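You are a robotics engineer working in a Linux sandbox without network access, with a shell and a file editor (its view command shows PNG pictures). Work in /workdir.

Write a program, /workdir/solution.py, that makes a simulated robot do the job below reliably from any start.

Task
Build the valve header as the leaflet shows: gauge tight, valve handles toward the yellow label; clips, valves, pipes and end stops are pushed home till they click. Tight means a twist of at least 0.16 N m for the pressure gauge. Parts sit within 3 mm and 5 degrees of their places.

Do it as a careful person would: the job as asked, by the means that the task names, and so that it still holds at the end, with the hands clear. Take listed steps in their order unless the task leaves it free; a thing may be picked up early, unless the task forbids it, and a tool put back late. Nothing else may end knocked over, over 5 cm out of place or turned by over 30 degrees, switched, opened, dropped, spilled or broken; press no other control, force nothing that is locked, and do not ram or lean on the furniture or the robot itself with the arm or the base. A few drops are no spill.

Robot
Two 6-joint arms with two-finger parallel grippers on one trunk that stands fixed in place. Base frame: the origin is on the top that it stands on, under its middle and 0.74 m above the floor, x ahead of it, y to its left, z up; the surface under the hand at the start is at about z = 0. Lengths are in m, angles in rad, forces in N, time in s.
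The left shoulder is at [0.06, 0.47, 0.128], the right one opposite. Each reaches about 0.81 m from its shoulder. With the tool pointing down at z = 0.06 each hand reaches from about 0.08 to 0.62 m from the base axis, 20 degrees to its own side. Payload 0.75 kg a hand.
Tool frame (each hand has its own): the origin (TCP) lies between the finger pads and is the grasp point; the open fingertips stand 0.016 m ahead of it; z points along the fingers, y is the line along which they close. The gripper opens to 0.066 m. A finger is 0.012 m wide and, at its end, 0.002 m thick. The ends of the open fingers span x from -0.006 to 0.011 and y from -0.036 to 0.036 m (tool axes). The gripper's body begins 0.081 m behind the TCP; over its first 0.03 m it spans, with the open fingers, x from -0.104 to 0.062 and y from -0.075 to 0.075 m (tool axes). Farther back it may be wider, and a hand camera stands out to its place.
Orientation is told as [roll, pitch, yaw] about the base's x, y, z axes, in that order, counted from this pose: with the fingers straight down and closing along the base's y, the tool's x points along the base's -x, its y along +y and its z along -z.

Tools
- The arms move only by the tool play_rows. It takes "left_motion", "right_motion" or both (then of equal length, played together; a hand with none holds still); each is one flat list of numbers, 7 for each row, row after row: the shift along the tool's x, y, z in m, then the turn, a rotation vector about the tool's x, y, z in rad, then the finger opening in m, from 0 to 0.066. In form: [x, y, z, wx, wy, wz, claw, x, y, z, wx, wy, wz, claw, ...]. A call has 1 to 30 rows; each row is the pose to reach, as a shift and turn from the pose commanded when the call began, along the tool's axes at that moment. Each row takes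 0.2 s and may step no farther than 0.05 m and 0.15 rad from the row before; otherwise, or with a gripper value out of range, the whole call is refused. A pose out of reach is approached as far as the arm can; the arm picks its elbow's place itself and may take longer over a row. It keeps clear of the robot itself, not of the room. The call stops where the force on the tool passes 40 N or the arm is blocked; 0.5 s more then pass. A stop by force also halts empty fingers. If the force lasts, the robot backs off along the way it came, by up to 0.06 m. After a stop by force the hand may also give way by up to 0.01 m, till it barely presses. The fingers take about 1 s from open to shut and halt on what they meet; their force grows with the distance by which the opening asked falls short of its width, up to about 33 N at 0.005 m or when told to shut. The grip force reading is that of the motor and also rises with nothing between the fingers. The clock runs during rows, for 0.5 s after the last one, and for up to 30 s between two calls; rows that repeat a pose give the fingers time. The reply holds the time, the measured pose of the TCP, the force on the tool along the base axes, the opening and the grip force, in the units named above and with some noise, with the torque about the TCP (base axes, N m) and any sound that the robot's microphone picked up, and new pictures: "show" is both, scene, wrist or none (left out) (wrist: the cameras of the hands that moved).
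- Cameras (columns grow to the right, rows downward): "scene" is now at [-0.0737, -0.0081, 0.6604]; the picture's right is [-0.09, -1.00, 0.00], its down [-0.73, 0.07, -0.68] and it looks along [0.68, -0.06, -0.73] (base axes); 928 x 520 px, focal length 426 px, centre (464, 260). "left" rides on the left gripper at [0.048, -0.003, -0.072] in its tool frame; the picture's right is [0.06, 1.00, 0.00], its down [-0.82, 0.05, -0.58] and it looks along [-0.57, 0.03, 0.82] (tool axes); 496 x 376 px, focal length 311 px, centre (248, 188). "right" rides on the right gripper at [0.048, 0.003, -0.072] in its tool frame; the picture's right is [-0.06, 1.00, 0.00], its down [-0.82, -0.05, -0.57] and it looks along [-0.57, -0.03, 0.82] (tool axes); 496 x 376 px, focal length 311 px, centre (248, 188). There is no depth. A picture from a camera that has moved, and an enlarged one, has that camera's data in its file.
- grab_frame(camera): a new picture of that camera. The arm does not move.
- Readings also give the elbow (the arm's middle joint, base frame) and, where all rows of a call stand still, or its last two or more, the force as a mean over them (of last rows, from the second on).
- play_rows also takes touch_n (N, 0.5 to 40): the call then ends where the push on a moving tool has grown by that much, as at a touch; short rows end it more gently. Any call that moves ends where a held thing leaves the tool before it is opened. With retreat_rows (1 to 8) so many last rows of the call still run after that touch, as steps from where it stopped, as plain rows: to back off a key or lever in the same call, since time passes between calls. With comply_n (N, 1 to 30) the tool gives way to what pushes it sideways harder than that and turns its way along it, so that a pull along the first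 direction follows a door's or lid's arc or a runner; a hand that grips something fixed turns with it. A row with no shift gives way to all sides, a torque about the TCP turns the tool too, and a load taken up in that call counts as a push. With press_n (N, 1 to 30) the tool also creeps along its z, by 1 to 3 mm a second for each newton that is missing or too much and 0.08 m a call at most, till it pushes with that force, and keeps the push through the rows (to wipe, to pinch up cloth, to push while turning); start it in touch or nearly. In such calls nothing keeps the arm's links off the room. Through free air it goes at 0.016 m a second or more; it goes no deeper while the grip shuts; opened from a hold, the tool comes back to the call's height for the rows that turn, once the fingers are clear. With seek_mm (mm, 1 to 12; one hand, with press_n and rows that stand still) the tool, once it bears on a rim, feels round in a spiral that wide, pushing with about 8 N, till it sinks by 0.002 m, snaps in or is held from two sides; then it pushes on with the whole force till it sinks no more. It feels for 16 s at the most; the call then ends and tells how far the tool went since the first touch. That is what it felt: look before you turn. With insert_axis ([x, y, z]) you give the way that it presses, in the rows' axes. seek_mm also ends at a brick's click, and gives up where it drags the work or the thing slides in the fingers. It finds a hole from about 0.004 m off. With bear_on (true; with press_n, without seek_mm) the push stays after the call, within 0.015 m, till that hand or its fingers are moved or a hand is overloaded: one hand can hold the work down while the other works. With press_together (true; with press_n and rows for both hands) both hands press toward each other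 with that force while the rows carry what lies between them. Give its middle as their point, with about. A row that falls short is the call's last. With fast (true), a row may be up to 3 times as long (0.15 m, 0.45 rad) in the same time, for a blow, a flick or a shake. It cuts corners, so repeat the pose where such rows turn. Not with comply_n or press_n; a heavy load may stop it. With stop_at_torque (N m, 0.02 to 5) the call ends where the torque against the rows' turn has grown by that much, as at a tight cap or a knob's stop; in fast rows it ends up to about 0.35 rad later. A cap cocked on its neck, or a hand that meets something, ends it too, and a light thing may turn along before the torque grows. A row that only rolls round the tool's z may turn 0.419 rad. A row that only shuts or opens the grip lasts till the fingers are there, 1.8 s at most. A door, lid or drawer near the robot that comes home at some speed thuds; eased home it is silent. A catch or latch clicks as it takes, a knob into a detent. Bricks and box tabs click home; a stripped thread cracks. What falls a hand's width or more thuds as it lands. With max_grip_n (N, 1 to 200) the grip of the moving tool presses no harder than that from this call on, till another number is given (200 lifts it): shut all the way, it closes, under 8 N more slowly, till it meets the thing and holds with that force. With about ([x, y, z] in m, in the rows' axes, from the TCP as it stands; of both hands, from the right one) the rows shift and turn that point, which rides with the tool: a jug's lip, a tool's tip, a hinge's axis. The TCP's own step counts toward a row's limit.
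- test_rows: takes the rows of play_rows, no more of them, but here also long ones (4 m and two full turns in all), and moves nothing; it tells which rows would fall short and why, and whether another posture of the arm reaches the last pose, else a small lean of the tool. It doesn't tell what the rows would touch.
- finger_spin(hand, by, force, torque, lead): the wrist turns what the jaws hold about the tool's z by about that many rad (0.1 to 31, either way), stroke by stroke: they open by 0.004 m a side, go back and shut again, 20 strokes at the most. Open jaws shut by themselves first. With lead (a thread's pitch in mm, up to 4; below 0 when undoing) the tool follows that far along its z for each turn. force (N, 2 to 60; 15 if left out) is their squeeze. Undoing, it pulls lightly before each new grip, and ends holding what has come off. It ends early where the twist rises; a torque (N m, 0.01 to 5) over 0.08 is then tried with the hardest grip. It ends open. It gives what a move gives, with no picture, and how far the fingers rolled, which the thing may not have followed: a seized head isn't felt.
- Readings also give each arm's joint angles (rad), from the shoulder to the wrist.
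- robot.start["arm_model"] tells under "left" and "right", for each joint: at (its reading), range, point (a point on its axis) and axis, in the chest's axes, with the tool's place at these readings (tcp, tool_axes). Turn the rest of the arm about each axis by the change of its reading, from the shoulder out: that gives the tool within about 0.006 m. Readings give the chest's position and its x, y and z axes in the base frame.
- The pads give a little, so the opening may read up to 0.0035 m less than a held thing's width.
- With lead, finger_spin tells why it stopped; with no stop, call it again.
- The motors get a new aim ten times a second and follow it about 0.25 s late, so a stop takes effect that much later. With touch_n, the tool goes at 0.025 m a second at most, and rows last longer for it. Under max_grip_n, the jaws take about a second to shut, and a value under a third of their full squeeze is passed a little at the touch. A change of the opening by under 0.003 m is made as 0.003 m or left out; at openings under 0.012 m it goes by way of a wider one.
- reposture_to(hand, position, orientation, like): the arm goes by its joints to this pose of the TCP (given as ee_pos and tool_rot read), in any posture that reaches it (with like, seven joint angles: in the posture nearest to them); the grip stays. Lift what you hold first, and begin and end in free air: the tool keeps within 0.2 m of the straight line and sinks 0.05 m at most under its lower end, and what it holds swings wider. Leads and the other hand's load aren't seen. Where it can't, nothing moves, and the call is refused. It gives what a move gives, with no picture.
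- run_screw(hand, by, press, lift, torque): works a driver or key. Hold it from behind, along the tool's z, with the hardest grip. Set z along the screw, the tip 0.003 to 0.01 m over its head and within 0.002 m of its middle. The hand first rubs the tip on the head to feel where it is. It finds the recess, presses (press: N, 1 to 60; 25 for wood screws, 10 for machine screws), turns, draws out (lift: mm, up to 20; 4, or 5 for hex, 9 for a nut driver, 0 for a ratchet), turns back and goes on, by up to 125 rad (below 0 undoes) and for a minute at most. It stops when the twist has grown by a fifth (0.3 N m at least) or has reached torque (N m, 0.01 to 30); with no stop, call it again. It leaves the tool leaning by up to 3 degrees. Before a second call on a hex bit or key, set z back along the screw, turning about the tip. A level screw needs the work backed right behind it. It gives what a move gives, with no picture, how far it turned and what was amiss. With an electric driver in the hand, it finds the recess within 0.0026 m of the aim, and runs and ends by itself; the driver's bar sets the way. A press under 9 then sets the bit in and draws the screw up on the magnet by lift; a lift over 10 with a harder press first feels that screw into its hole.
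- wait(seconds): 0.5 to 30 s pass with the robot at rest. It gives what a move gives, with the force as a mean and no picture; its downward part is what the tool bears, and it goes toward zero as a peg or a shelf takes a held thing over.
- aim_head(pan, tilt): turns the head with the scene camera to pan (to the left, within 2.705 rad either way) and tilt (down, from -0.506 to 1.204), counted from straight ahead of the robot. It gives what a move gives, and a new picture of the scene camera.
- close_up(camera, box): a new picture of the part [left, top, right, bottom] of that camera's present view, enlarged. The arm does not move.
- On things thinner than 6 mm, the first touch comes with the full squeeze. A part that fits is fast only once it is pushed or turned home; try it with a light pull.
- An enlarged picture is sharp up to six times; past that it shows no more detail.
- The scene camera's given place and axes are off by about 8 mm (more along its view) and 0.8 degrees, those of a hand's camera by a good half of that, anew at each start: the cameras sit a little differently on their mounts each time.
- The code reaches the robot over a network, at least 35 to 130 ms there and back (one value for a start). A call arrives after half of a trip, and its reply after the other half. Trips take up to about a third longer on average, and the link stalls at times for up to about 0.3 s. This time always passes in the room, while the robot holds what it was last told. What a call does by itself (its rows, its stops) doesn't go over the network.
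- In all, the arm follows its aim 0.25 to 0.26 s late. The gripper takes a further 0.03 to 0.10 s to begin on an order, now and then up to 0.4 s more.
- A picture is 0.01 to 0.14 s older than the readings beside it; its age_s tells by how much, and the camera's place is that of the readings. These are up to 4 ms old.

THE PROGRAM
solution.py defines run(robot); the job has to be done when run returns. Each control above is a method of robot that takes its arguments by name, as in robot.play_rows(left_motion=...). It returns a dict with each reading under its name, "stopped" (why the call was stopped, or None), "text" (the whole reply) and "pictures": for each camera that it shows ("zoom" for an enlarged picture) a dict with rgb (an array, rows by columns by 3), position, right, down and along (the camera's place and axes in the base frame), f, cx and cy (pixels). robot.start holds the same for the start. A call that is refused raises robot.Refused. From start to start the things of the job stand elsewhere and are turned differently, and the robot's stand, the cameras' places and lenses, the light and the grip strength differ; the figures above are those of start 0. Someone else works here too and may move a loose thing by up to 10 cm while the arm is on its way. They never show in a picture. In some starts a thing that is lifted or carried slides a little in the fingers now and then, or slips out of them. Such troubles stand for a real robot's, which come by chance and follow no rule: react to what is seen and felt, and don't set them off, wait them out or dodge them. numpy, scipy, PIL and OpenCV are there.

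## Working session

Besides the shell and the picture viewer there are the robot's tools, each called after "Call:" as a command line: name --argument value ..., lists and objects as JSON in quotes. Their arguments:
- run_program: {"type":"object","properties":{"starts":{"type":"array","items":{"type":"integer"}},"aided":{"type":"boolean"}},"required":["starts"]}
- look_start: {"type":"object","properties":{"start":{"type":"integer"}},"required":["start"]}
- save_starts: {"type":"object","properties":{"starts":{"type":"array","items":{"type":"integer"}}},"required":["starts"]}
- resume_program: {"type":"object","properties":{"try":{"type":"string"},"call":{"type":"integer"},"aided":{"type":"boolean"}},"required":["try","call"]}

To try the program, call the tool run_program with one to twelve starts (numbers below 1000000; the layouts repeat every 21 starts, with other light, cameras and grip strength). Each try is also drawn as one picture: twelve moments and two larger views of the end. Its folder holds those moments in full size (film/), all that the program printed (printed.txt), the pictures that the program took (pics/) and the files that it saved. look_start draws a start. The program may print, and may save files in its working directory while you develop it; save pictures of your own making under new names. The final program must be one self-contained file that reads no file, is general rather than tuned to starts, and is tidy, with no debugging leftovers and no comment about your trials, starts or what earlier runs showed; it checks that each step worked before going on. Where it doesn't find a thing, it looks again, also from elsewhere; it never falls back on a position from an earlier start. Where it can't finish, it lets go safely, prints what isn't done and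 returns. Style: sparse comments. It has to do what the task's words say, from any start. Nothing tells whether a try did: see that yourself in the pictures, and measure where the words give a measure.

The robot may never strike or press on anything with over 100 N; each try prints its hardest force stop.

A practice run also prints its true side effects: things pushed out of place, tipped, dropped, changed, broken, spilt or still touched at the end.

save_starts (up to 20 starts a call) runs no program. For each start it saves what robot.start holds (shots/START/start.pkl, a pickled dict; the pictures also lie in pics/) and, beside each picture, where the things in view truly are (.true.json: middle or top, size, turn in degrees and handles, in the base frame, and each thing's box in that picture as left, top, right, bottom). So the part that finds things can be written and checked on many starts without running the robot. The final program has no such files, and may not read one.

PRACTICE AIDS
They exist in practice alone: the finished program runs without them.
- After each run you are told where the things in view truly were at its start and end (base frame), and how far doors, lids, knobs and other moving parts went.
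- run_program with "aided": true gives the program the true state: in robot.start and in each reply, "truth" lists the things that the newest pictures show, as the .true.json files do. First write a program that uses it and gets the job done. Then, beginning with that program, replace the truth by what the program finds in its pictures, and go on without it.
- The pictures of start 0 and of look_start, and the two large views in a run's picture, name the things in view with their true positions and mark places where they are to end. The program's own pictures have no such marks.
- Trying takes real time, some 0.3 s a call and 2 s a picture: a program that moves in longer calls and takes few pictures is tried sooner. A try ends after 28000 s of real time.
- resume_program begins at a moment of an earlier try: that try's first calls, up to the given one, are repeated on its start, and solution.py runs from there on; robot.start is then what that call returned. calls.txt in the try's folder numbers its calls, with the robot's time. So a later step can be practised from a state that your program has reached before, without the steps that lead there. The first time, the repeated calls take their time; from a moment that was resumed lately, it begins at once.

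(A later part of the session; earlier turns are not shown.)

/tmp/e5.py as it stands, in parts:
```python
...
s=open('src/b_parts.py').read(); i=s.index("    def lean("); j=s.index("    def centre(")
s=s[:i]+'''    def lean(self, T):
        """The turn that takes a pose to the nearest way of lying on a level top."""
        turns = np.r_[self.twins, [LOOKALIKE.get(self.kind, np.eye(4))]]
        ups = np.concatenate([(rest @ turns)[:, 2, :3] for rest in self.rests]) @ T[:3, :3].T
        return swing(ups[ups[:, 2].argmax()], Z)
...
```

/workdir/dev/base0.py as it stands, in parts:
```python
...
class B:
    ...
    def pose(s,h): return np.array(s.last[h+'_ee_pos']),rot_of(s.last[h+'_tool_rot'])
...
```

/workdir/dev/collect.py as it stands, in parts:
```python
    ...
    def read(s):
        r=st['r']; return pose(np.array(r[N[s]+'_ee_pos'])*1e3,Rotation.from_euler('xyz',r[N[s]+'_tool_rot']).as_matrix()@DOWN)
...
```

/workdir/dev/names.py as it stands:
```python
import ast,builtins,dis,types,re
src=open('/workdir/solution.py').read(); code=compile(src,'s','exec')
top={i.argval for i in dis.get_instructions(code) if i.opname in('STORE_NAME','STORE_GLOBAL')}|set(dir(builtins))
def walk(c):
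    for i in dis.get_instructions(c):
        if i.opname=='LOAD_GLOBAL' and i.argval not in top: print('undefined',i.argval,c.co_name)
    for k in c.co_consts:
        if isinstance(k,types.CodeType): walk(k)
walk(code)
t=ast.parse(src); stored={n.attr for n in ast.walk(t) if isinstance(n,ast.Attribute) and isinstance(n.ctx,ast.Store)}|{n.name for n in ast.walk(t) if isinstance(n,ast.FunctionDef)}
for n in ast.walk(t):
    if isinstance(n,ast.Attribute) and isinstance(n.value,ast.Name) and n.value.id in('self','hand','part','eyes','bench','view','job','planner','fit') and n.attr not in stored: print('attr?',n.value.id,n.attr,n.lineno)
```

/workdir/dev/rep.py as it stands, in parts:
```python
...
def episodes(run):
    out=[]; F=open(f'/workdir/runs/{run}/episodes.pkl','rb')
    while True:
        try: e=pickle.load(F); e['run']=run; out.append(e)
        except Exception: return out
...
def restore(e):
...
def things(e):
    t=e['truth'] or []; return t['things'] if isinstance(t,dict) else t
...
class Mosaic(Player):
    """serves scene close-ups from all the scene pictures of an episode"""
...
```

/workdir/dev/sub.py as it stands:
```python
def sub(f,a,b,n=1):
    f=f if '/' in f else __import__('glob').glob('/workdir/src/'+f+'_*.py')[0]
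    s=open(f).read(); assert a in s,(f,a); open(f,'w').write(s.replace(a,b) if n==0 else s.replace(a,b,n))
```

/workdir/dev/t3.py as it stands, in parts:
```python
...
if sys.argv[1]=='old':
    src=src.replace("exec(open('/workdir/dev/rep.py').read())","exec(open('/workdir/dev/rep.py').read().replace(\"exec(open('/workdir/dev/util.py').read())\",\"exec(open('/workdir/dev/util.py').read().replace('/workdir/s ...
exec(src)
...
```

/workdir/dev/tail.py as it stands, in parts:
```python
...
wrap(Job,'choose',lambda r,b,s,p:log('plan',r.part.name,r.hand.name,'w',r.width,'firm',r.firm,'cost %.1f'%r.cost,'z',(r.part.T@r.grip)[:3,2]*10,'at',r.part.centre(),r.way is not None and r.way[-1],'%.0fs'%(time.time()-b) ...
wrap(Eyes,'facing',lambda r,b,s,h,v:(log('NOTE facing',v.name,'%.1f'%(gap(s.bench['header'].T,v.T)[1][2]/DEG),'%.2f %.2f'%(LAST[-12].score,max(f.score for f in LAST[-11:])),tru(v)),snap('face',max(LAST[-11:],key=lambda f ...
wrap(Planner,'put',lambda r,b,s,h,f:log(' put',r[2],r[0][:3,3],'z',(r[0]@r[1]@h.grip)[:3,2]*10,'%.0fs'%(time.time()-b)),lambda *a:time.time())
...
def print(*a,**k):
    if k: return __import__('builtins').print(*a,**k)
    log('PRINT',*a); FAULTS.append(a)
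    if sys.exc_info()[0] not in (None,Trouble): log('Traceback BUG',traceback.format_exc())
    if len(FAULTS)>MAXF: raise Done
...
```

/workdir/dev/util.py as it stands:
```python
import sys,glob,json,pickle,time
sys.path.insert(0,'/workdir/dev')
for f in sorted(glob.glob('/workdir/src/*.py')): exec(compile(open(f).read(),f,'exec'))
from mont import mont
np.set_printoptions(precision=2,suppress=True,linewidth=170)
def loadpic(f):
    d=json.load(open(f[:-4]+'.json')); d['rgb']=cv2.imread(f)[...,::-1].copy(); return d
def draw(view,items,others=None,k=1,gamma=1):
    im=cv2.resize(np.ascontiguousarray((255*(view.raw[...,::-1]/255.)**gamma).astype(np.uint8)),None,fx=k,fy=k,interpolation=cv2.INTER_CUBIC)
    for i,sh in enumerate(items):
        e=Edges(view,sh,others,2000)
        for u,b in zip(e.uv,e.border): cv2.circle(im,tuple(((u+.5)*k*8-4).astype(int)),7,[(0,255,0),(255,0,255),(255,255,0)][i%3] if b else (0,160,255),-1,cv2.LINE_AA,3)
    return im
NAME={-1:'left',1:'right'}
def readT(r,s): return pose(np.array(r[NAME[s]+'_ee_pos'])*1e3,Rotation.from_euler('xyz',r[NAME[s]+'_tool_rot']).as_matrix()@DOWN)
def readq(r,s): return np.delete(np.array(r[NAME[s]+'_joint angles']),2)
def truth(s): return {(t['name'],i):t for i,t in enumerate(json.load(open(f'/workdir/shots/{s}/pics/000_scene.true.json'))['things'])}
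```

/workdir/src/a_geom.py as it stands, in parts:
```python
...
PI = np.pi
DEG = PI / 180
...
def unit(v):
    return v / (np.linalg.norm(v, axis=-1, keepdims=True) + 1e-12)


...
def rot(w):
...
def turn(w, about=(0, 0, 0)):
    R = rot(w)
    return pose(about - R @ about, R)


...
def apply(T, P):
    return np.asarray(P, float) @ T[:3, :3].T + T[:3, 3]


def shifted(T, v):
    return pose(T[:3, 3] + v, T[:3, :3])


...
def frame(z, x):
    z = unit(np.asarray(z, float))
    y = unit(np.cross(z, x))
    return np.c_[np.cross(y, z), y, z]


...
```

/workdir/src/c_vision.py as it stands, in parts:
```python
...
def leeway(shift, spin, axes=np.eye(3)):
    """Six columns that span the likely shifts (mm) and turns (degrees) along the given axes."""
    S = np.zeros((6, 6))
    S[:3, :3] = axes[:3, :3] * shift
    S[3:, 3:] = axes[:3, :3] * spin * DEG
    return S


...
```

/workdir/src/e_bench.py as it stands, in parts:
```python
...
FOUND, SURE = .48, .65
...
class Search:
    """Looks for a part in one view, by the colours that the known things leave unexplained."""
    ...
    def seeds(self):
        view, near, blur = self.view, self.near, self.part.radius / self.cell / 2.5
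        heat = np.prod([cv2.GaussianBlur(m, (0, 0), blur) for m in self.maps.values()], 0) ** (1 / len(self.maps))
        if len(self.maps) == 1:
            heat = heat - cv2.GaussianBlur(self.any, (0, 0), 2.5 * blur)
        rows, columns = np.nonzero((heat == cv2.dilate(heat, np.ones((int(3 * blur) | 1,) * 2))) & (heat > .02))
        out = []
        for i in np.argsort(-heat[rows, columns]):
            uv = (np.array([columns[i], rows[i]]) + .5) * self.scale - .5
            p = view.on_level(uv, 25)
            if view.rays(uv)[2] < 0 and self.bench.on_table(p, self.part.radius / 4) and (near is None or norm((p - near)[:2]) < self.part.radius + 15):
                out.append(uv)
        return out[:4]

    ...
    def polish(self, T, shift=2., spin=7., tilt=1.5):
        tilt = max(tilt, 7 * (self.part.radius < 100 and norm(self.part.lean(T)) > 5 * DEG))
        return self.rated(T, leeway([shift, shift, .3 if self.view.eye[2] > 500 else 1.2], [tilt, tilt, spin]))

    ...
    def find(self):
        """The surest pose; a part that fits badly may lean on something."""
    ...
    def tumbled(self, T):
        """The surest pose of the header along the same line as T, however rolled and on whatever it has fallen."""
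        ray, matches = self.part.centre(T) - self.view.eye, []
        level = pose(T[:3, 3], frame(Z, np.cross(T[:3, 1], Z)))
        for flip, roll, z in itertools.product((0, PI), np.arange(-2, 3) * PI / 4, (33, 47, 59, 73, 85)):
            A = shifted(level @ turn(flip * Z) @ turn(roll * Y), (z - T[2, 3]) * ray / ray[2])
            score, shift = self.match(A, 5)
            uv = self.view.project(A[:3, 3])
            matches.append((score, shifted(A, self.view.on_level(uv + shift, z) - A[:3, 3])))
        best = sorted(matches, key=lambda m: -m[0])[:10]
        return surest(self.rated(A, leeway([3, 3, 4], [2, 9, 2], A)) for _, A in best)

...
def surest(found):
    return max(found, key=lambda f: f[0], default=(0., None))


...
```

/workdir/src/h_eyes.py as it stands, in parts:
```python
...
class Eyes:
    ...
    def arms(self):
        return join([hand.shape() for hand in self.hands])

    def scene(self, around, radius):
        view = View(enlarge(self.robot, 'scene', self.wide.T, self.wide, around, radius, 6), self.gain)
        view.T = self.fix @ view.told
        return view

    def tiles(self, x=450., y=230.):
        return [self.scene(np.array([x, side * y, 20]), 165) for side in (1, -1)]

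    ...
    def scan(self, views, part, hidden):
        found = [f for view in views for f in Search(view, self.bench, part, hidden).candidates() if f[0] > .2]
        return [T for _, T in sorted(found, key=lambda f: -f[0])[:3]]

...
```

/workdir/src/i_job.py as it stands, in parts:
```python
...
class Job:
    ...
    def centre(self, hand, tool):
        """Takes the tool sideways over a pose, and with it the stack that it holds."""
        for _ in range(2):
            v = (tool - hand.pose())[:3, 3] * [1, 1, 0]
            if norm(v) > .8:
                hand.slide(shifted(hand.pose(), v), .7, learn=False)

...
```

```bash
cd /workdir; python3 dev/mont.py view/a.jpg 2 0.8 runs/072_start315/p0100_zoom.png runs/072_start315/p0237_zoom.png runs/072_start318/p0332_zoom.png runs/072_start318/p0333_zoom.png runs/072_start317/p0208_zoom.png runs/072_start317/o0203_loc0.jpg; W=150 dev/F 072 30 | grep -v "let go for" | awk '/== 072_start31[58]/{skip=1;next} /==/{skip=0} !skip'
```

```text
== 072_start227 [181] END t=331 real=532 robot=363
[122] PRINT header: the header does not lie as thought
[146] PRINT header: the header does not lie as thought
taps: he1 
== 072_start306 [373] END t=755 real=1028 robot=705
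[114] PRINT header: the header is not to be found
[127] PRINT header: the header is not to be seen
[166] PRINT header: the header is not to be found
[205] PRINT header: the header is not to be found
[258] PRINT header: the header does not lie as thought
taps: he1 
== 072_start314 [363] END t=709 real=1016 robot=712
[80]    ! play_rows  ['heard: thud, thud']
[81]    ! play_rows  ['heard: thud']
[115] PRINT header: the grip on the header missed
[131] PRINT header: the grip on the header missed
[145] PRINT header: the header is not to be seen
[204]    ! play_rows  ['heard: thud']
taps: he1 
== 072_start317 [356] END t=785 real=1151 robot=758
[128]    ! play_rows  ['heard: thud']
[204] PRINT header: the header is not to be seen
[238] PRINT header: the header is not to be found
[285] PRINT header: the header does not lie as thought
[312] PRINT header: the header does not lie as thought
[325] PRINT header: the fingers do not get round the header
taps: he1 
== 072_start320 [202] END t=331 real=614 robot=370
[138] PRINT header: the header does not lie as thought
taps: he1 
== 072_start321 [313] END t=661 real=962 robot=644
[116] PRINT header: the header is not to be found
[133] PRINT header: the header is not to be seen
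[152] PRINT header: the header is not to be seen
[245]    ! play_rows  ["right hand out of reach, approached as far as the arm can: row 15 (row 15: the arm would meet the robot's body; short by 0.002
[245] PRINT header: right hand out of reach, approached as far as the arm can
taps: he1 
```

View /workdir/view/a.jpg

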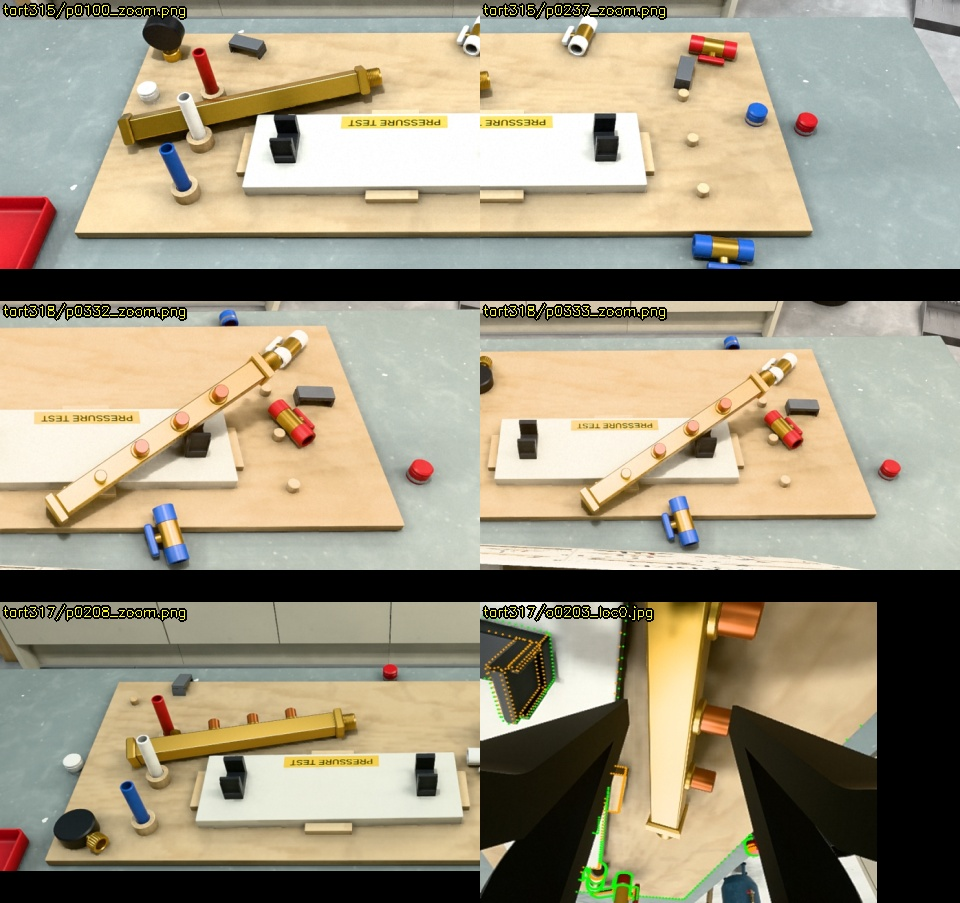

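```bash
cd /workdir; cat > /tmp/e.py <<'E'
exec(open('dev/sub.py').read())
sub('e',"""        level = pose(T[:3, 3], frame(Z, np.cross(T[:3, 1], Z)))
        for flip, roll, z in itertools.product((0, PI), np.arange(-2, 3) * PI / 4, (33, 47, 59, 73, 85)):
            A = shifted(level @ turn(flip * Z) @ turn(roll * Y), (z - T[2, 3]) * ray / ray[2])
""","""        level = unit(np.cross(np.cross(ray, T[:3, 1]), Z))
        slopes = [(z, 0) for z in (33, 47, 59, 73, 85)] + [(z, a * way) for z, a in ((42, 5), (56, 10), (70, 16)) for way in (-1, 1)]
        for flip, roll, (z, slope) in itertools.product((-1, 1), np.arange(-2, 3) * PI / 4, slopes):
            rising = unit(ray - ray @ level * level)
            along = flip * unit(level + np.tan(slope * DEG) * rising / rising[2])
            R = frame(along, np.cross(along, Z))[:, [0, 2, 1]] * [1, 1, -1]
            A = pose(T[:3, 3] + (z - T[2, 3]) * ray / ray[2], R @ rot(roll * Y))
""")
sub('e',"leeway([3, 3, 4], [2, 9, 2], A)","leeway([3, 3, 4], [2.5, 9, 2.5], A)")
sub('e',"""        heat = np.prod([cv2.GaussianBlur(m, (0, 0), blur) for m in self.maps.values()], 0) ** (1 / len(self.maps))
""","""        # the header may hide its spigots
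        maps = [cv2.GaussianBlur(m, (0, 0), blur) for m in self.maps.values()]
        heat = np.prod(maps, 0) ** (1 / len(maps)) + .1 * maps[0] * (self.part.kind == 'header')
""")
E
python3 /tmp/e.py
cat > dev/t2.py <<'E'
exec(open('/workdir/dev/rep.py').read())
print(frame(Y,np.cross(Y,Z))[:, [0, 2, 1]] * [1, 1, -1])
for run in sys.argv[1:]:
  last=None
  for e in episodes(run):
    if e['name']=='survey':
        tr=[t for t in things(e) if t['name'].endswith('header') ]
        job,a,k=restore(e); p=job.bench['header']
        if not tr or p.home or p.T is not None: continue
        key=tuple(np.round(np.array(tr[0]['centre'])*100))
        if key==last: continue
        last=key
        w=job.eyes.wide; job.eyes.robot=Mosaic(e,dict(f=w.f,centre=w.centre)); p.missed=[]
        t=time.time(); tiles=job.eyes.tiles(); hints=job.eyes.scan(tiles,p,job.eyes.arms())
        res=[]
        for T in hints[:2]:
            view=job.eyes.scene(p.centre(T),p.radius+25); s=Search(view,job.bench,p,job.eyes.arms(),p.centre(T))
            sc,T=surest([s.polish(T,3),s.find()]); sc2,B=s.tumbled(T) if sc<SURE else (0,T)
            res.append((sc,sc2,B if sc2>sc else T))
        if not res: print(run[-3:],e['n'],'no hints'); continue
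        sc,sc2,T=max(res,key=lambda r:max(r[:2]))
        c=np.array(tr[0]['centre'])*1e3
        print(run[-3:],e['n'],'%.2f %.2f'%(sc,sc2),'err',(apply(T,[0,-9,8.5])-c).round(),'yaw %.0f/%.0f tilt %.0f/%.0f'%(np.degrees(np.arctan2(T[1,1],T[0,1])),tr[0]['yaw'],np.degrees(np.arccos(T[2,2])),tr[0]['tilt']),'slope %.0f'%np.degrees(np.arcsin(T[2,1])),'%.0fs'%(time.time()-t),flush=True)
E
(python3 dev/t2.py 072_start315 072_start317 072_start321 072_start314 071_start316 > /tmp/o.txt & python3 dev/t2.py 072_start318 072_start306 071_start318 072_start227; wait; cat /tmp/o.txt)
```

```text
[[ 1.  0. -0.]
 [-0.  1. -0.]
 [ 0.  0.  1.]]
318 46 0.80 0.00 err [ 6.  9. -1.] yaw -96/-96 tilt 1/0 slope 0 6s
318 84 no hints
306 46 0.88 0.00 err [-5. 12. -0.] yaw -94/-94 tilt 0/0 slope -0 4s
306 87 0.40 0.44 err [-6. 14.  3.] yaw -160/-159 tilt 75/75 slope -4 4s
306 255 0.68 0.00 err [ 26.   3. -32.] yaw 77/66 tilt 89/90 slope -0 6s
306 304 0.78 0.00 err [-5. 12.  0.] yaw 77/76 tilt 89/90 slope 0 2s
306 342 0.62 0.74 err [  5.  12. -10.] yaw 83/82 tilt 7/8 slope -7 8s
318 40 0.80 0.00 err [ 6.  9. -1.] yaw -97/-97 tilt 0/0 slope 0 5s
318 79 0.77 0.00 err [ 6. 10.  1.] yaw 23/23 tilt 89/90 slope -1 3s
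318 96 0.53 0.62 err [15.  6. -9.] yaw 40/39 tilt 15/17 slope -12 5s
318 220 0.79 0.00 err [12.  6. -7.] yaw 53/52 tilt 89/90 slope -1 4s
227 46 0.82 0.00 err [ 8. -1. -0.] yaw -82/-83 tilt 0/0 slope -0 2s
227 84 0.69 0.00 err [ 17.  -4. -11.] yaw 90/90 tilt 1/0 slope -1 4s
227 118 0.69 0.00 err [ 17.  -3. -11.] yaw 90/90 tilt 1/0 slope -1 4s
[[ 1.  0. -0.]
 [-0.  1. -0.]
 [ 0.  0.  1.]]
315 48 0.80 0.00 err [-4. -8. -0.] yaw 88/89 tilt 1/0 slope -0 2s
315 66 0.90 0.00 err [-1. -8. -2.] yaw 91/91 tilt 90/90 slope 0 6s
315 103 0.55 0.46 err [ -6. -10.  -4.] yaw 106/107 tilt 90/124 slope -0 5s
317 47 0.80 0.00 err [-7.  1. -0.] yaw 89/90 tilt 1/0 slope -0 4s
317 64 0.83 0.00 err [-7.  1.  0.] yaw 90/91 tilt 90/90 slope -1 4s
317 79 0.84 0.00 err [-7.  1.  0.] yaw 90/90 tilt 90/90 slope -0 5s
317 132 0.80 0.00 err [-7.  1. -1.] yaw 112/112 tilt 1/0 slope 0 4s
317 148 0.86 0.00 err [-7.  1.  0.] yaw 99/100 tilt 90/90 slope -1 4s
317 201 0.51 0.43 err [-3.  2. -6.] yaw 102/101 tilt 90/75 slope 1 5s
321 47 0.85 0.00 err [-8.  4. -0.] yaw -66/-66 tilt 0/0 slope -0 6s
321 90 0.34 0.64 err [-6.  1.  0.] yaw 94/93 tilt 11/12 slope 11 5s
321 188 0.84 0.00 err [-8.  3.  0.] yaw 105/104 tilt 89/90 slope 0 2s
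321 225 0.89 0.00 err [-8.  3.  0.] yaw 79/79 tilt 90/90 slope -1 4s
321 268 0.85 0.00 err [-9.  3.  0.] yaw 84/83 tilt 89/90 slope -0 4s
314 47 0.84 0.00 err [-21.  10.  -0.] yaw -85/-85 tilt 0/0 slope -0 4s
314 88 0.47 0.42 err [-7. 22. -8.] yaw 132/132 tilt 111/70 slope 1 3s
314 152 0.79 0.00 err [-23.  11.  -0.] yaw 164/164 tilt 90/90 slope 0 2s
314 190 0.35 0.54 err [ -8.  13. -16.] yaw 93/90 tilt 41/44 slope 2 6s
314 212 0.83 0.00 err [-21.  10.   1.] yaw -143/-143 tilt 89/90 slope 0 4s
314 234 0.80 0.00 err [-21.  10.   1.] yaw -143/-143 tilt 89/90 slope 1 4s
314 295 0.86 0.00 err [-19.  10.   0.] yaw 82/82 tilt 90/90 slope -0 4s
314 313 0.86 0.00 err [-20.  10.   0.] yaw 82/82 tilt 90/90 slope -0 5s
316 47 0.84 0.00 err [1. 5. 2.] yaw -60/-61 tilt 1/1 slope -1 4s
316 64 0.83 0.00 err [2. 6. 2.] yaw -58/-59 tilt 1/1 slope -1 5s
316 79 0.82 0.00 err [2. 5. 2.] yaw -58/-58 tilt 1/1 slope -1 3s
316 97 0.30 0.62 err [-1.  5.  3.] yaw 7/7 tilt 15/14 slope -14 4s
316 133 0.85 0.00 err [2. 4. 1.] yaw 54/54 tilt 90/90 slope -0 4s
316 170 0.53 0.62 err [ 5.  3. -1.] yaw 143/143 tilt 8/8 slope -6 3s
316 186 0.80 0.00 err [2. 4. 1.] yaw 106/106 tilt 90/90 slope 0 2s
```

```bash
cd /workdir; ls; cat mk.sh; wc -l src/*.py; cat dev/full.py; cat dev/tail.py; cat dev/F
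```

```text
__pycache__
dev
mk.sh
pics
runs
shots
solution.py
src
start0
view
#!/bin/bash
cd /workdir; cat src/*.py "$@" > solution.py
python3 dev/names.py
   239 src/a_geom.py
   156 src/b_parts.py
   292 src/c_vision.py
   116 src/d_arm.py
   231 src/e_bench.py
   317 src/f_hand.py
   367 src/g_plan.py
   301 src/h_eyes.py
   513 src/i_job.py
  2532 total
def finish(job):
    for name in ORDER:
        part=job.bench[name]
        if not part.home:
            job.persist(job.install,name,20)
            if 'valve' in name: job.persist(job.square,name,6)
            save(job,name)
    for name in ORDER[-3:]: job.persist(job.upright,name,4)
def main(robot):
    job=Job(robot); job.prepare(); save(job,'prep'); finish(job)


# ======== DEV
import sys, pickle, time, os, traceback, json
np.set_printoptions(precision=1,suppress=True,linewidth=200)
LOGF=open('log.txt','w'); T00=time.time()
def log(*a): print(f'[{PX.n}]',*a,file=LOGF,flush=True)
class Proxy:
    n=0; truth=None; clock=0
    def bind(s,r,n0): s.r=r; s.start=r.start; s.Refused=r.Refused; s.n=n0; s.n0=n0; s.wait_t=0
    def __getattr__(s,k):
        if k.startswith('__') or k=='r': raise AttributeError(k)
        def call(**kw):
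            t=time.time(); rep=getattr(s.r,k)(**kw); s.n+=1; s.wait_t+=time.time()-t
            s.clock=rep.get('clock',s.clock)
            if rep.get('truth'): s.truth=rep['truth']
            for cam,pic in (rep.get('pictures') or {}).items():
                name=f'p{s.n:04d}_{cam}.png'; cv2.imwrite(name,np.ascontiguousarray(pic['rgb'][...,::-1]),[cv2.IMWRITE_PNG_COMPRESSION,1]); pic['file']=name; PICS.append({a:b for a,b in pic.items() if a!='rgb'})
            odd=[l for l in rep['text'].splitlines() if l.strip() and not l.startswith(('left_','right_','clock','chest','head pan','left joints','right joints','truth','stopped','stops so far')) and 'pics/' not in l and k not in ('close_up','grab_frame')]
            if odd or rep['stopped']: log('   !',k,(rep['stopped'] or '')[:110],odd)
            return rep
        return call
    def __reduce__(s): return (getpx,())
def getpx(): return PX
PX=Proxy(); PICS=[]
def draw(view,items,others=None):
    im=np.ascontiguousarray((view.rgb()[...,::-1]*255).astype(np.uint8))
    for i,sh in enumerate(items):
        e=Edges(view,sh,others,2000)
        for u,b in zip(e.uv,e.border): cv2.circle(im,tuple((u*8).astype(int)),6,[(0,255,0),(255,0,255)][i%2] if b else (0,160,255),-1,cv2.LINE_AA,3)
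    return im
def tru(part):
    th=PX.truth or []
    th=th['things'] if isinstance(th,dict) else th
    c=[t for t in th if part.kind in t['name'] and (part.colour or '') in t['name'] and 'mount' not in t['name'] and 'board' not in t['name']]
    c=sorted(c,key=lambda t:-t['centre'][2] if not(part.home) else norm(np.array(t['centre'])*1e3-part.centre()))[:1]
    return ' '.join(f"true{np.array(t['centre'])*1e3} {t['yaw']} {t['tilt']}" for t in c)
def wrap(cls,name,after=None,before=None):
    f=getattr(cls,name)
    def g(*a,**k):
        b=before(*a,**k) if before else None
        r=f(*a,**k)
        if after: after(r,b,*a,**k)
        return r
    setattr(cls,name,g)
def D(A,B): v,w=gap(A,B); return f'{v}{w/DEG}'
LAST=[]
wrap(Fit,'__init__',lambda r,b,s,*a,**k:(LAST.append(s),LAST.__delitem__(slice(0,-16))))
def snap(tag,fit):
    for i,v in enumerate(fit.views): cv2.imwrite(f'o{PX.n:04d}_{tag}{i}.jpg',draw(v,[fit.shape.at(fit.T)],fit.others))
wrap(Eyes,'locate',lambda r,b,s,h,*a,**k:(log('  locate',h.name,'%.2f n%d'%(LAST[-1].score,LAST[-1].count),D(b,h.pose())),snap('loc',LAST[-1])),lambda s,h,*a,**k:h.pose())
wrap(Eyes,'calibrate',lambda r,b,s,h,*a:log('lens',h.name,D(h.told_lens,h.lens),h.error[:6]/DEG,h.error[6:9]))
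def _spot(r,b,s,view,part,hidden,T=None,*a):
    if T is not None:
        log('  spot',part.name,r is not None and D(T,r))
        if r is not None: cv2.imwrite(f'o{PX.n:04d}_spot.jpg',draw(view,[part.shape.at(r)],hidden))
wrap(Eyes,'spot',_spot)
wrap(Eyes,'check_grip',lambda r,b,s,h,*a:(log('  grip %.2f w%.1f'%(r,h.width),D(inv(b),inv(h.grip)),tru(h.held)),snap('grip',LAST[-1])),lambda s,h,*a:h.grip)
wrap(Eyes,'held_pose',lambda r,b,s,h,spot,*a:(log('  held %.2f'%r[1],'off',r[0][:3,3]-spot,'tilt',r[0][:2,2]/DEG,'yaw %.1f'%(np.arctan2(r[0][1,0],r[0][0,0])/DEG),'dgrip',D(inv(b),inv(h.grip)),tru(h.held)),snap('heldA',LAST[-2-11*(h.held.kind=='valve')]),snap('heldB',LAST[-1])),lambda s,h,*a:h.grip)
wrap(Job,'choose',lambda r,b,s,p:log('plan',r.part.name,r.hand.name,'w',r.width,'firm',r.firm,'cost %.1f'%r.cost,'z',(r.part.T@r.grip)[:3,2]*10,'at',r.part.centre(),r.way is not None and r.way[-1],'%.0fs'%(time.time()-b)),lambda s,p:time.time())
wrap(Eyes,'facing',lambda r,b,s,h,v:(log('NOTE facing',v.name,'%.1f'%(gap(s.bench['header'].T,v.T)[1][2]/DEG),'%.2f %.2f'%(LAST[-12].score,max(f.score for f in LAST[-11:])),tru(v)),snap('face',max(LAST[-11:],key=lambda f:f.score))))
wrap(Planner,'put',lambda r,b,s,h,f:log(' put',r[2],r[0][:3,3],'z',(r[0]@r[1]@h.grip)[:3,2]*10,'%.0fs'%(time.time()-b)),lambda *a:time.time())
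wrap(Hand,'slide',lambda r,b,s,T,*a,**k:log('    slide',D(T,s.pose()),'F',s.force,'load %.1f'%s.load))
wrap(Hand,'jaws',lambda r,b,s,o,**k:log('    jaws',o,'-> %.1f'%s.width,s.reply[s.name+'_finger_force']))
SERVO=open('servo.pkl','wb')
wrap(Hand,'follow',lambda r,b,s,path,*a,**k:(pickle.dump(dict(side=s.side,q0=b[0],c0=b[1],path=np.array(path),cmd=inverse(s.side,s.aim)[0],q=s.q,load=s.load,trim=b[2],force=s.force,held=s.held and s.held.name),SERVO),SERVO.flush()),lambda s,*a,**k:(s.q,inverse(s.side,s.aim)[0],s.trim.copy()))
wrap(Hand,'bear',lambda r,b,s,f:log('    bear',f,D(b,s.pose()),'F',s.force,s.heard),lambda s,f:s.pose())
wrap(Hand,'tap',lambda r,b,s,T,*a:log('    tap',(T-TOOL_[0])[:2,3],'->',((s.pose()-TOOL_[0])@inv(s.grip))[:3,3],'F',s.force))
TOOL_=[0]
wrap(Hand,'wriggle',lambda r,b,s,T,*a:log('    wrig ->',((s.pose()-TOOL_[0])@inv(s.grip))[:3,3],'F',s.force))
wrap(Job,'sway',lambda r,b,s,c,p:log('NOTE sway',c,r,'%.2f'%LAST[-3+list(COLOURS).index(c)].score,tru(s.bench[c+(' pipe' if s.bench[c+' pipe'].home else ' valve')])))
wrap(Job,'feel',lambda r,b,s,h,tool,m:log('NOTE feel',h.held.name,bool(r),len(NT)),lambda s,h,tool,m:(TOOL_.__setitem__(0,tool),NT.clear()))
NT=[]; wrap(Hand,'tap',lambda *a:NT.append(1))
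wrap(Hand,'twist',lambda r,b,s,*a:log('    twist %.2f q5 %.2f -> %.2f z %.1f'%(abs(s.torque[2])-.16,b,s.q[5],s.pose()[2,3])),lambda s,*a:s.q[5])
wrap(Hand,'wind',lambda r,b,s,*a:log('NOTE wound %.1f'%(r[0]/DEG),r[1]))
wrap(Eyes,'ends',lambda r,b,s,v,p,*a:p.kind=='gauge' and log('  ends gauge lead %.2f'%p.lead) or p.kind=='valve' and log('  ends',p.name,'%.2f %.2f lead %.2f'%(LAST[-2].score,LAST[-1].score,p.lead),r[:3,2]*10))
wrap(Eyes,'seated',lambda r,b,s,p:(log('NOTE seated',p.name,r,'%.2f %.2f'%(LAST[-2].score,LAST[-1].score),D(b,LAST[-1].T),p.T is not None and tru(p)),snap('seat',LAST[-1])),lambda s,p:p.T)
wrap(Eyes,'inspect',lambda r,b,s,p,poses,h=None:log('  inspect',p.name,len(poses),h and h.name,p.T is not None and (p.centre(),p.T[:3,2]*10)))
def _bench(r,b,s):
    log('mount',s.bench.mount[:3,3],'clutter',[c.c[0] for c in s.bench.clutter])
    for p in s.bench.parts: log(' ',p.name,p.T is not None and (p.centre(),p.T[:3,2]*10))
    cv2.imwrite('o0000_bench.jpg',draw(s.wide,[s.bench.shape()]))
wrap(Eyes,'find_bench',_bench)
def save(job,tag,extra=None):
    for v in [job.eyes.wide]+[h.wide for h in job.hands]: v.fields={}; v.stuff=v.smooth=v.raw=v.lines=None
    for h in job.hands: h.reply={}
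    pickle.dump((PX.n,todict(job),extra),open(f'state{PX.n}.pkl','wb')); log('SAVED',tag,PX.n,tru(job.bench[tag]) if tag in ORDER else '','t=%.0f real=%.0f robot=%.0f'%(PX.clock,time.time()-T00,PX.wait_t))
CL={c.__name__:c for c in (Job,Eyes,Hand,Bench,Part,Shape,View,Grips)}
def todict(o,memo=None):
    memo={} if memo is None else memo
    if id(o) in memo: return memo[id(o)]
    if o is PX: return '<robot>'
    if type(o).__name__ in CL:
        d=memo[id(o)]={'__cls':type(o).__name__}
        d.update({k:todict(v,memo) for k,v in vars(o).items() if k not in ('grips','marks')}); return d
    if isinstance(o,list): l=memo[id(o)]=[]; l+=[todict(v,memo) for v in o]; return l
    return o
def fromdict(o,memo):
    if id(o) in memo: return memo[id(o)]
    if isinstance(o,str) and o=='<robot>': return PX
    if isinstance(o,dict) and '__cls' in o:
        x=memo[id(o)]=object.__new__(CL[o['__cls']]); x.marks=None
        vars(x).update({k:fromdict(v,memo) for k,v in o.items() if k!='__cls'}); return x
    if isinstance(o,list): l=memo[id(o)]=[]; l+=[fromdict(v,memo) for v in o]; return l
    return o
def load(robot,path):
    robot=getattr(robot,'r',robot)
    n,d,extra=pickle.load(open(path,'rb')); PX.bind(robot,n); job=fromdict(d,{})
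    for p,new in zip(job.bench.parts,make_parts()):
        vars(p).update({k:v for k,v in vars(new).items() if k not in vars(p) or k in('shape','skin','rests','twins','middle','radius')})
    job.hands[0].other,job.hands[1].other=job.hands[::-1]; job.bench.table=TABLE+[job.bench.board[0,3]-425,0]
    for o,new in zip([job]+job.hands,[{'failed':[]}]+[dict(astray=False,told_lens=pose([48,3*h.side,-72],frame([-.5749,-.0343*h.side,.8175],[-.0598*h.side,.9982,0]))) for h in job.hands]): vars(o).update({k:v for k,v in new.items() if k not in vars(o)})
    JOB.append(job)
    return job,extra
EPI=open('episodes.pkl','wb'); JOB=[]; DEPTH_=[0]
wrap(View,'__init__',lambda r,b,s,pic,gain=1.:setattr(s,'src',({a:b for a,b in pic.items() if a!='rgb'},gain)))
def light(job):
    b=job.bench; cam=lambda v:v and dict(T=v.T,f=v.f,centre=v.centre,size=v.size)
    return dict(board=b.board,mount=b.mount,clutter=[c.arrays for c in b.clutter],parts=[{k:v for k,v in vars(p).items() if k in('T','home','lead','hints','missed','last','set_in','used','failed')} for p in b.parts],
      hands=[dict({k:v for k,v in vars(h).items() if k not in('robot','other','reply','wide','held')},held=h.held and h.held.name,wide=cam(getattr(h,'wide',None))) for h in job.hands],
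      eyes=dict({k:v for k,v in vars(job.eyes).items() if k not in ('robot','bench','hands','wide')},wide=cam(getattr(job.eyes,'wide',None))))
def enc(a):
    if isinstance(a,View): return ('View',a.src,a.T)
    if isinstance(a,Part): return ('Part',a.name)
    if isinstance(a,Hand): return ('Hand',a.name)
    if isinstance(a,Shape): return ('Shape',a.arrays)
    if isinstance(a,dict): return ('Pic',{k:v for k,v in a.items() if k!='rgb'})
    if isinstance(a,(list,tuple)): return ('List',[enc(x) for x in a])
    return ('',a)
def record(name):
    f=getattr(Eyes,name)
    def g(s,*a,**k):
        if DEPTH_[0]: return f(s,*a,**k)
        head=pickle.dumps((light(JOB[0]),[enc(x) for x in a],{n:enc(x) for n,x in k.items()})); i=len(PICS); DEPTH_[0]=1
        try: return f(s,*a,**k)
        finally: DEPTH_[0]=0; pickle.dump(dict(name=name,n=PX.n,head=head,pics=PICS[i:],truth=PX.truth),EPI); EPI.flush()
    setattr(Eyes,name,g)
for name in ('find_bench','calibrate','locate','spot','ends','check_grip','held_pose','inspect','survey','seated','leans','facing'): record(name)
wrap(Job,'__init__',lambda r,b,s,*a:JOB.append(s))
class Done(BaseException): pass
def print(*a,**k):
    if k: return __import__('builtins').print(*a,**k)
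    log('PRINT',*a); FAULTS.append(a)
    if sys.exc_info()[0] not in (None,Trouble): log('Traceback BUG',traceback.format_exc())
    if len(FAULTS)>MAXF: raise Done
FAULTS=[]; MAXF=12
def run(robot):
    PX.bind(robot,0)
    try: main(PX)
    except Done: log('DONE')
    except Exception: s=traceback.format_exc(); log(s); print(s[-200:],flush=True)
    log('END t=%.0f real=%.0f robot=%.0f'%(PX.clock,time.time()-T00,PX.wait_t))
def finish(job):
    for name in ORDER:
        part=job.bench[name]
        if not part.home:
            job.persist(job.install,name,20); save(job,name)
    for name in ORDER[-3:]: job.persist(job.upright,name,4)
#!/bin/bash
for d in /workdir/runs/$1*/; do echo "== $(basename $d) $(grep END $d/log.txt)"; grep -E 'PRINT|DONE|   !|NOTE seated .* (False|None) |NOTE feel .* False|Error' $d/log.txt | grep -v "heard: snap\|went since" | cut -c1-${W:-130} | tail -${2:-14}; echo -n "taps: "; grep 'NOTE feel' $d/log.txt | awk '{n=$4; if(NF>6) n=substr($4,1,1) substr($5,1,1); printf "%s%s%s ", substr(n,1,2), $NF, ($(NF-1)=="False")?"!":""}'; echo; done
```

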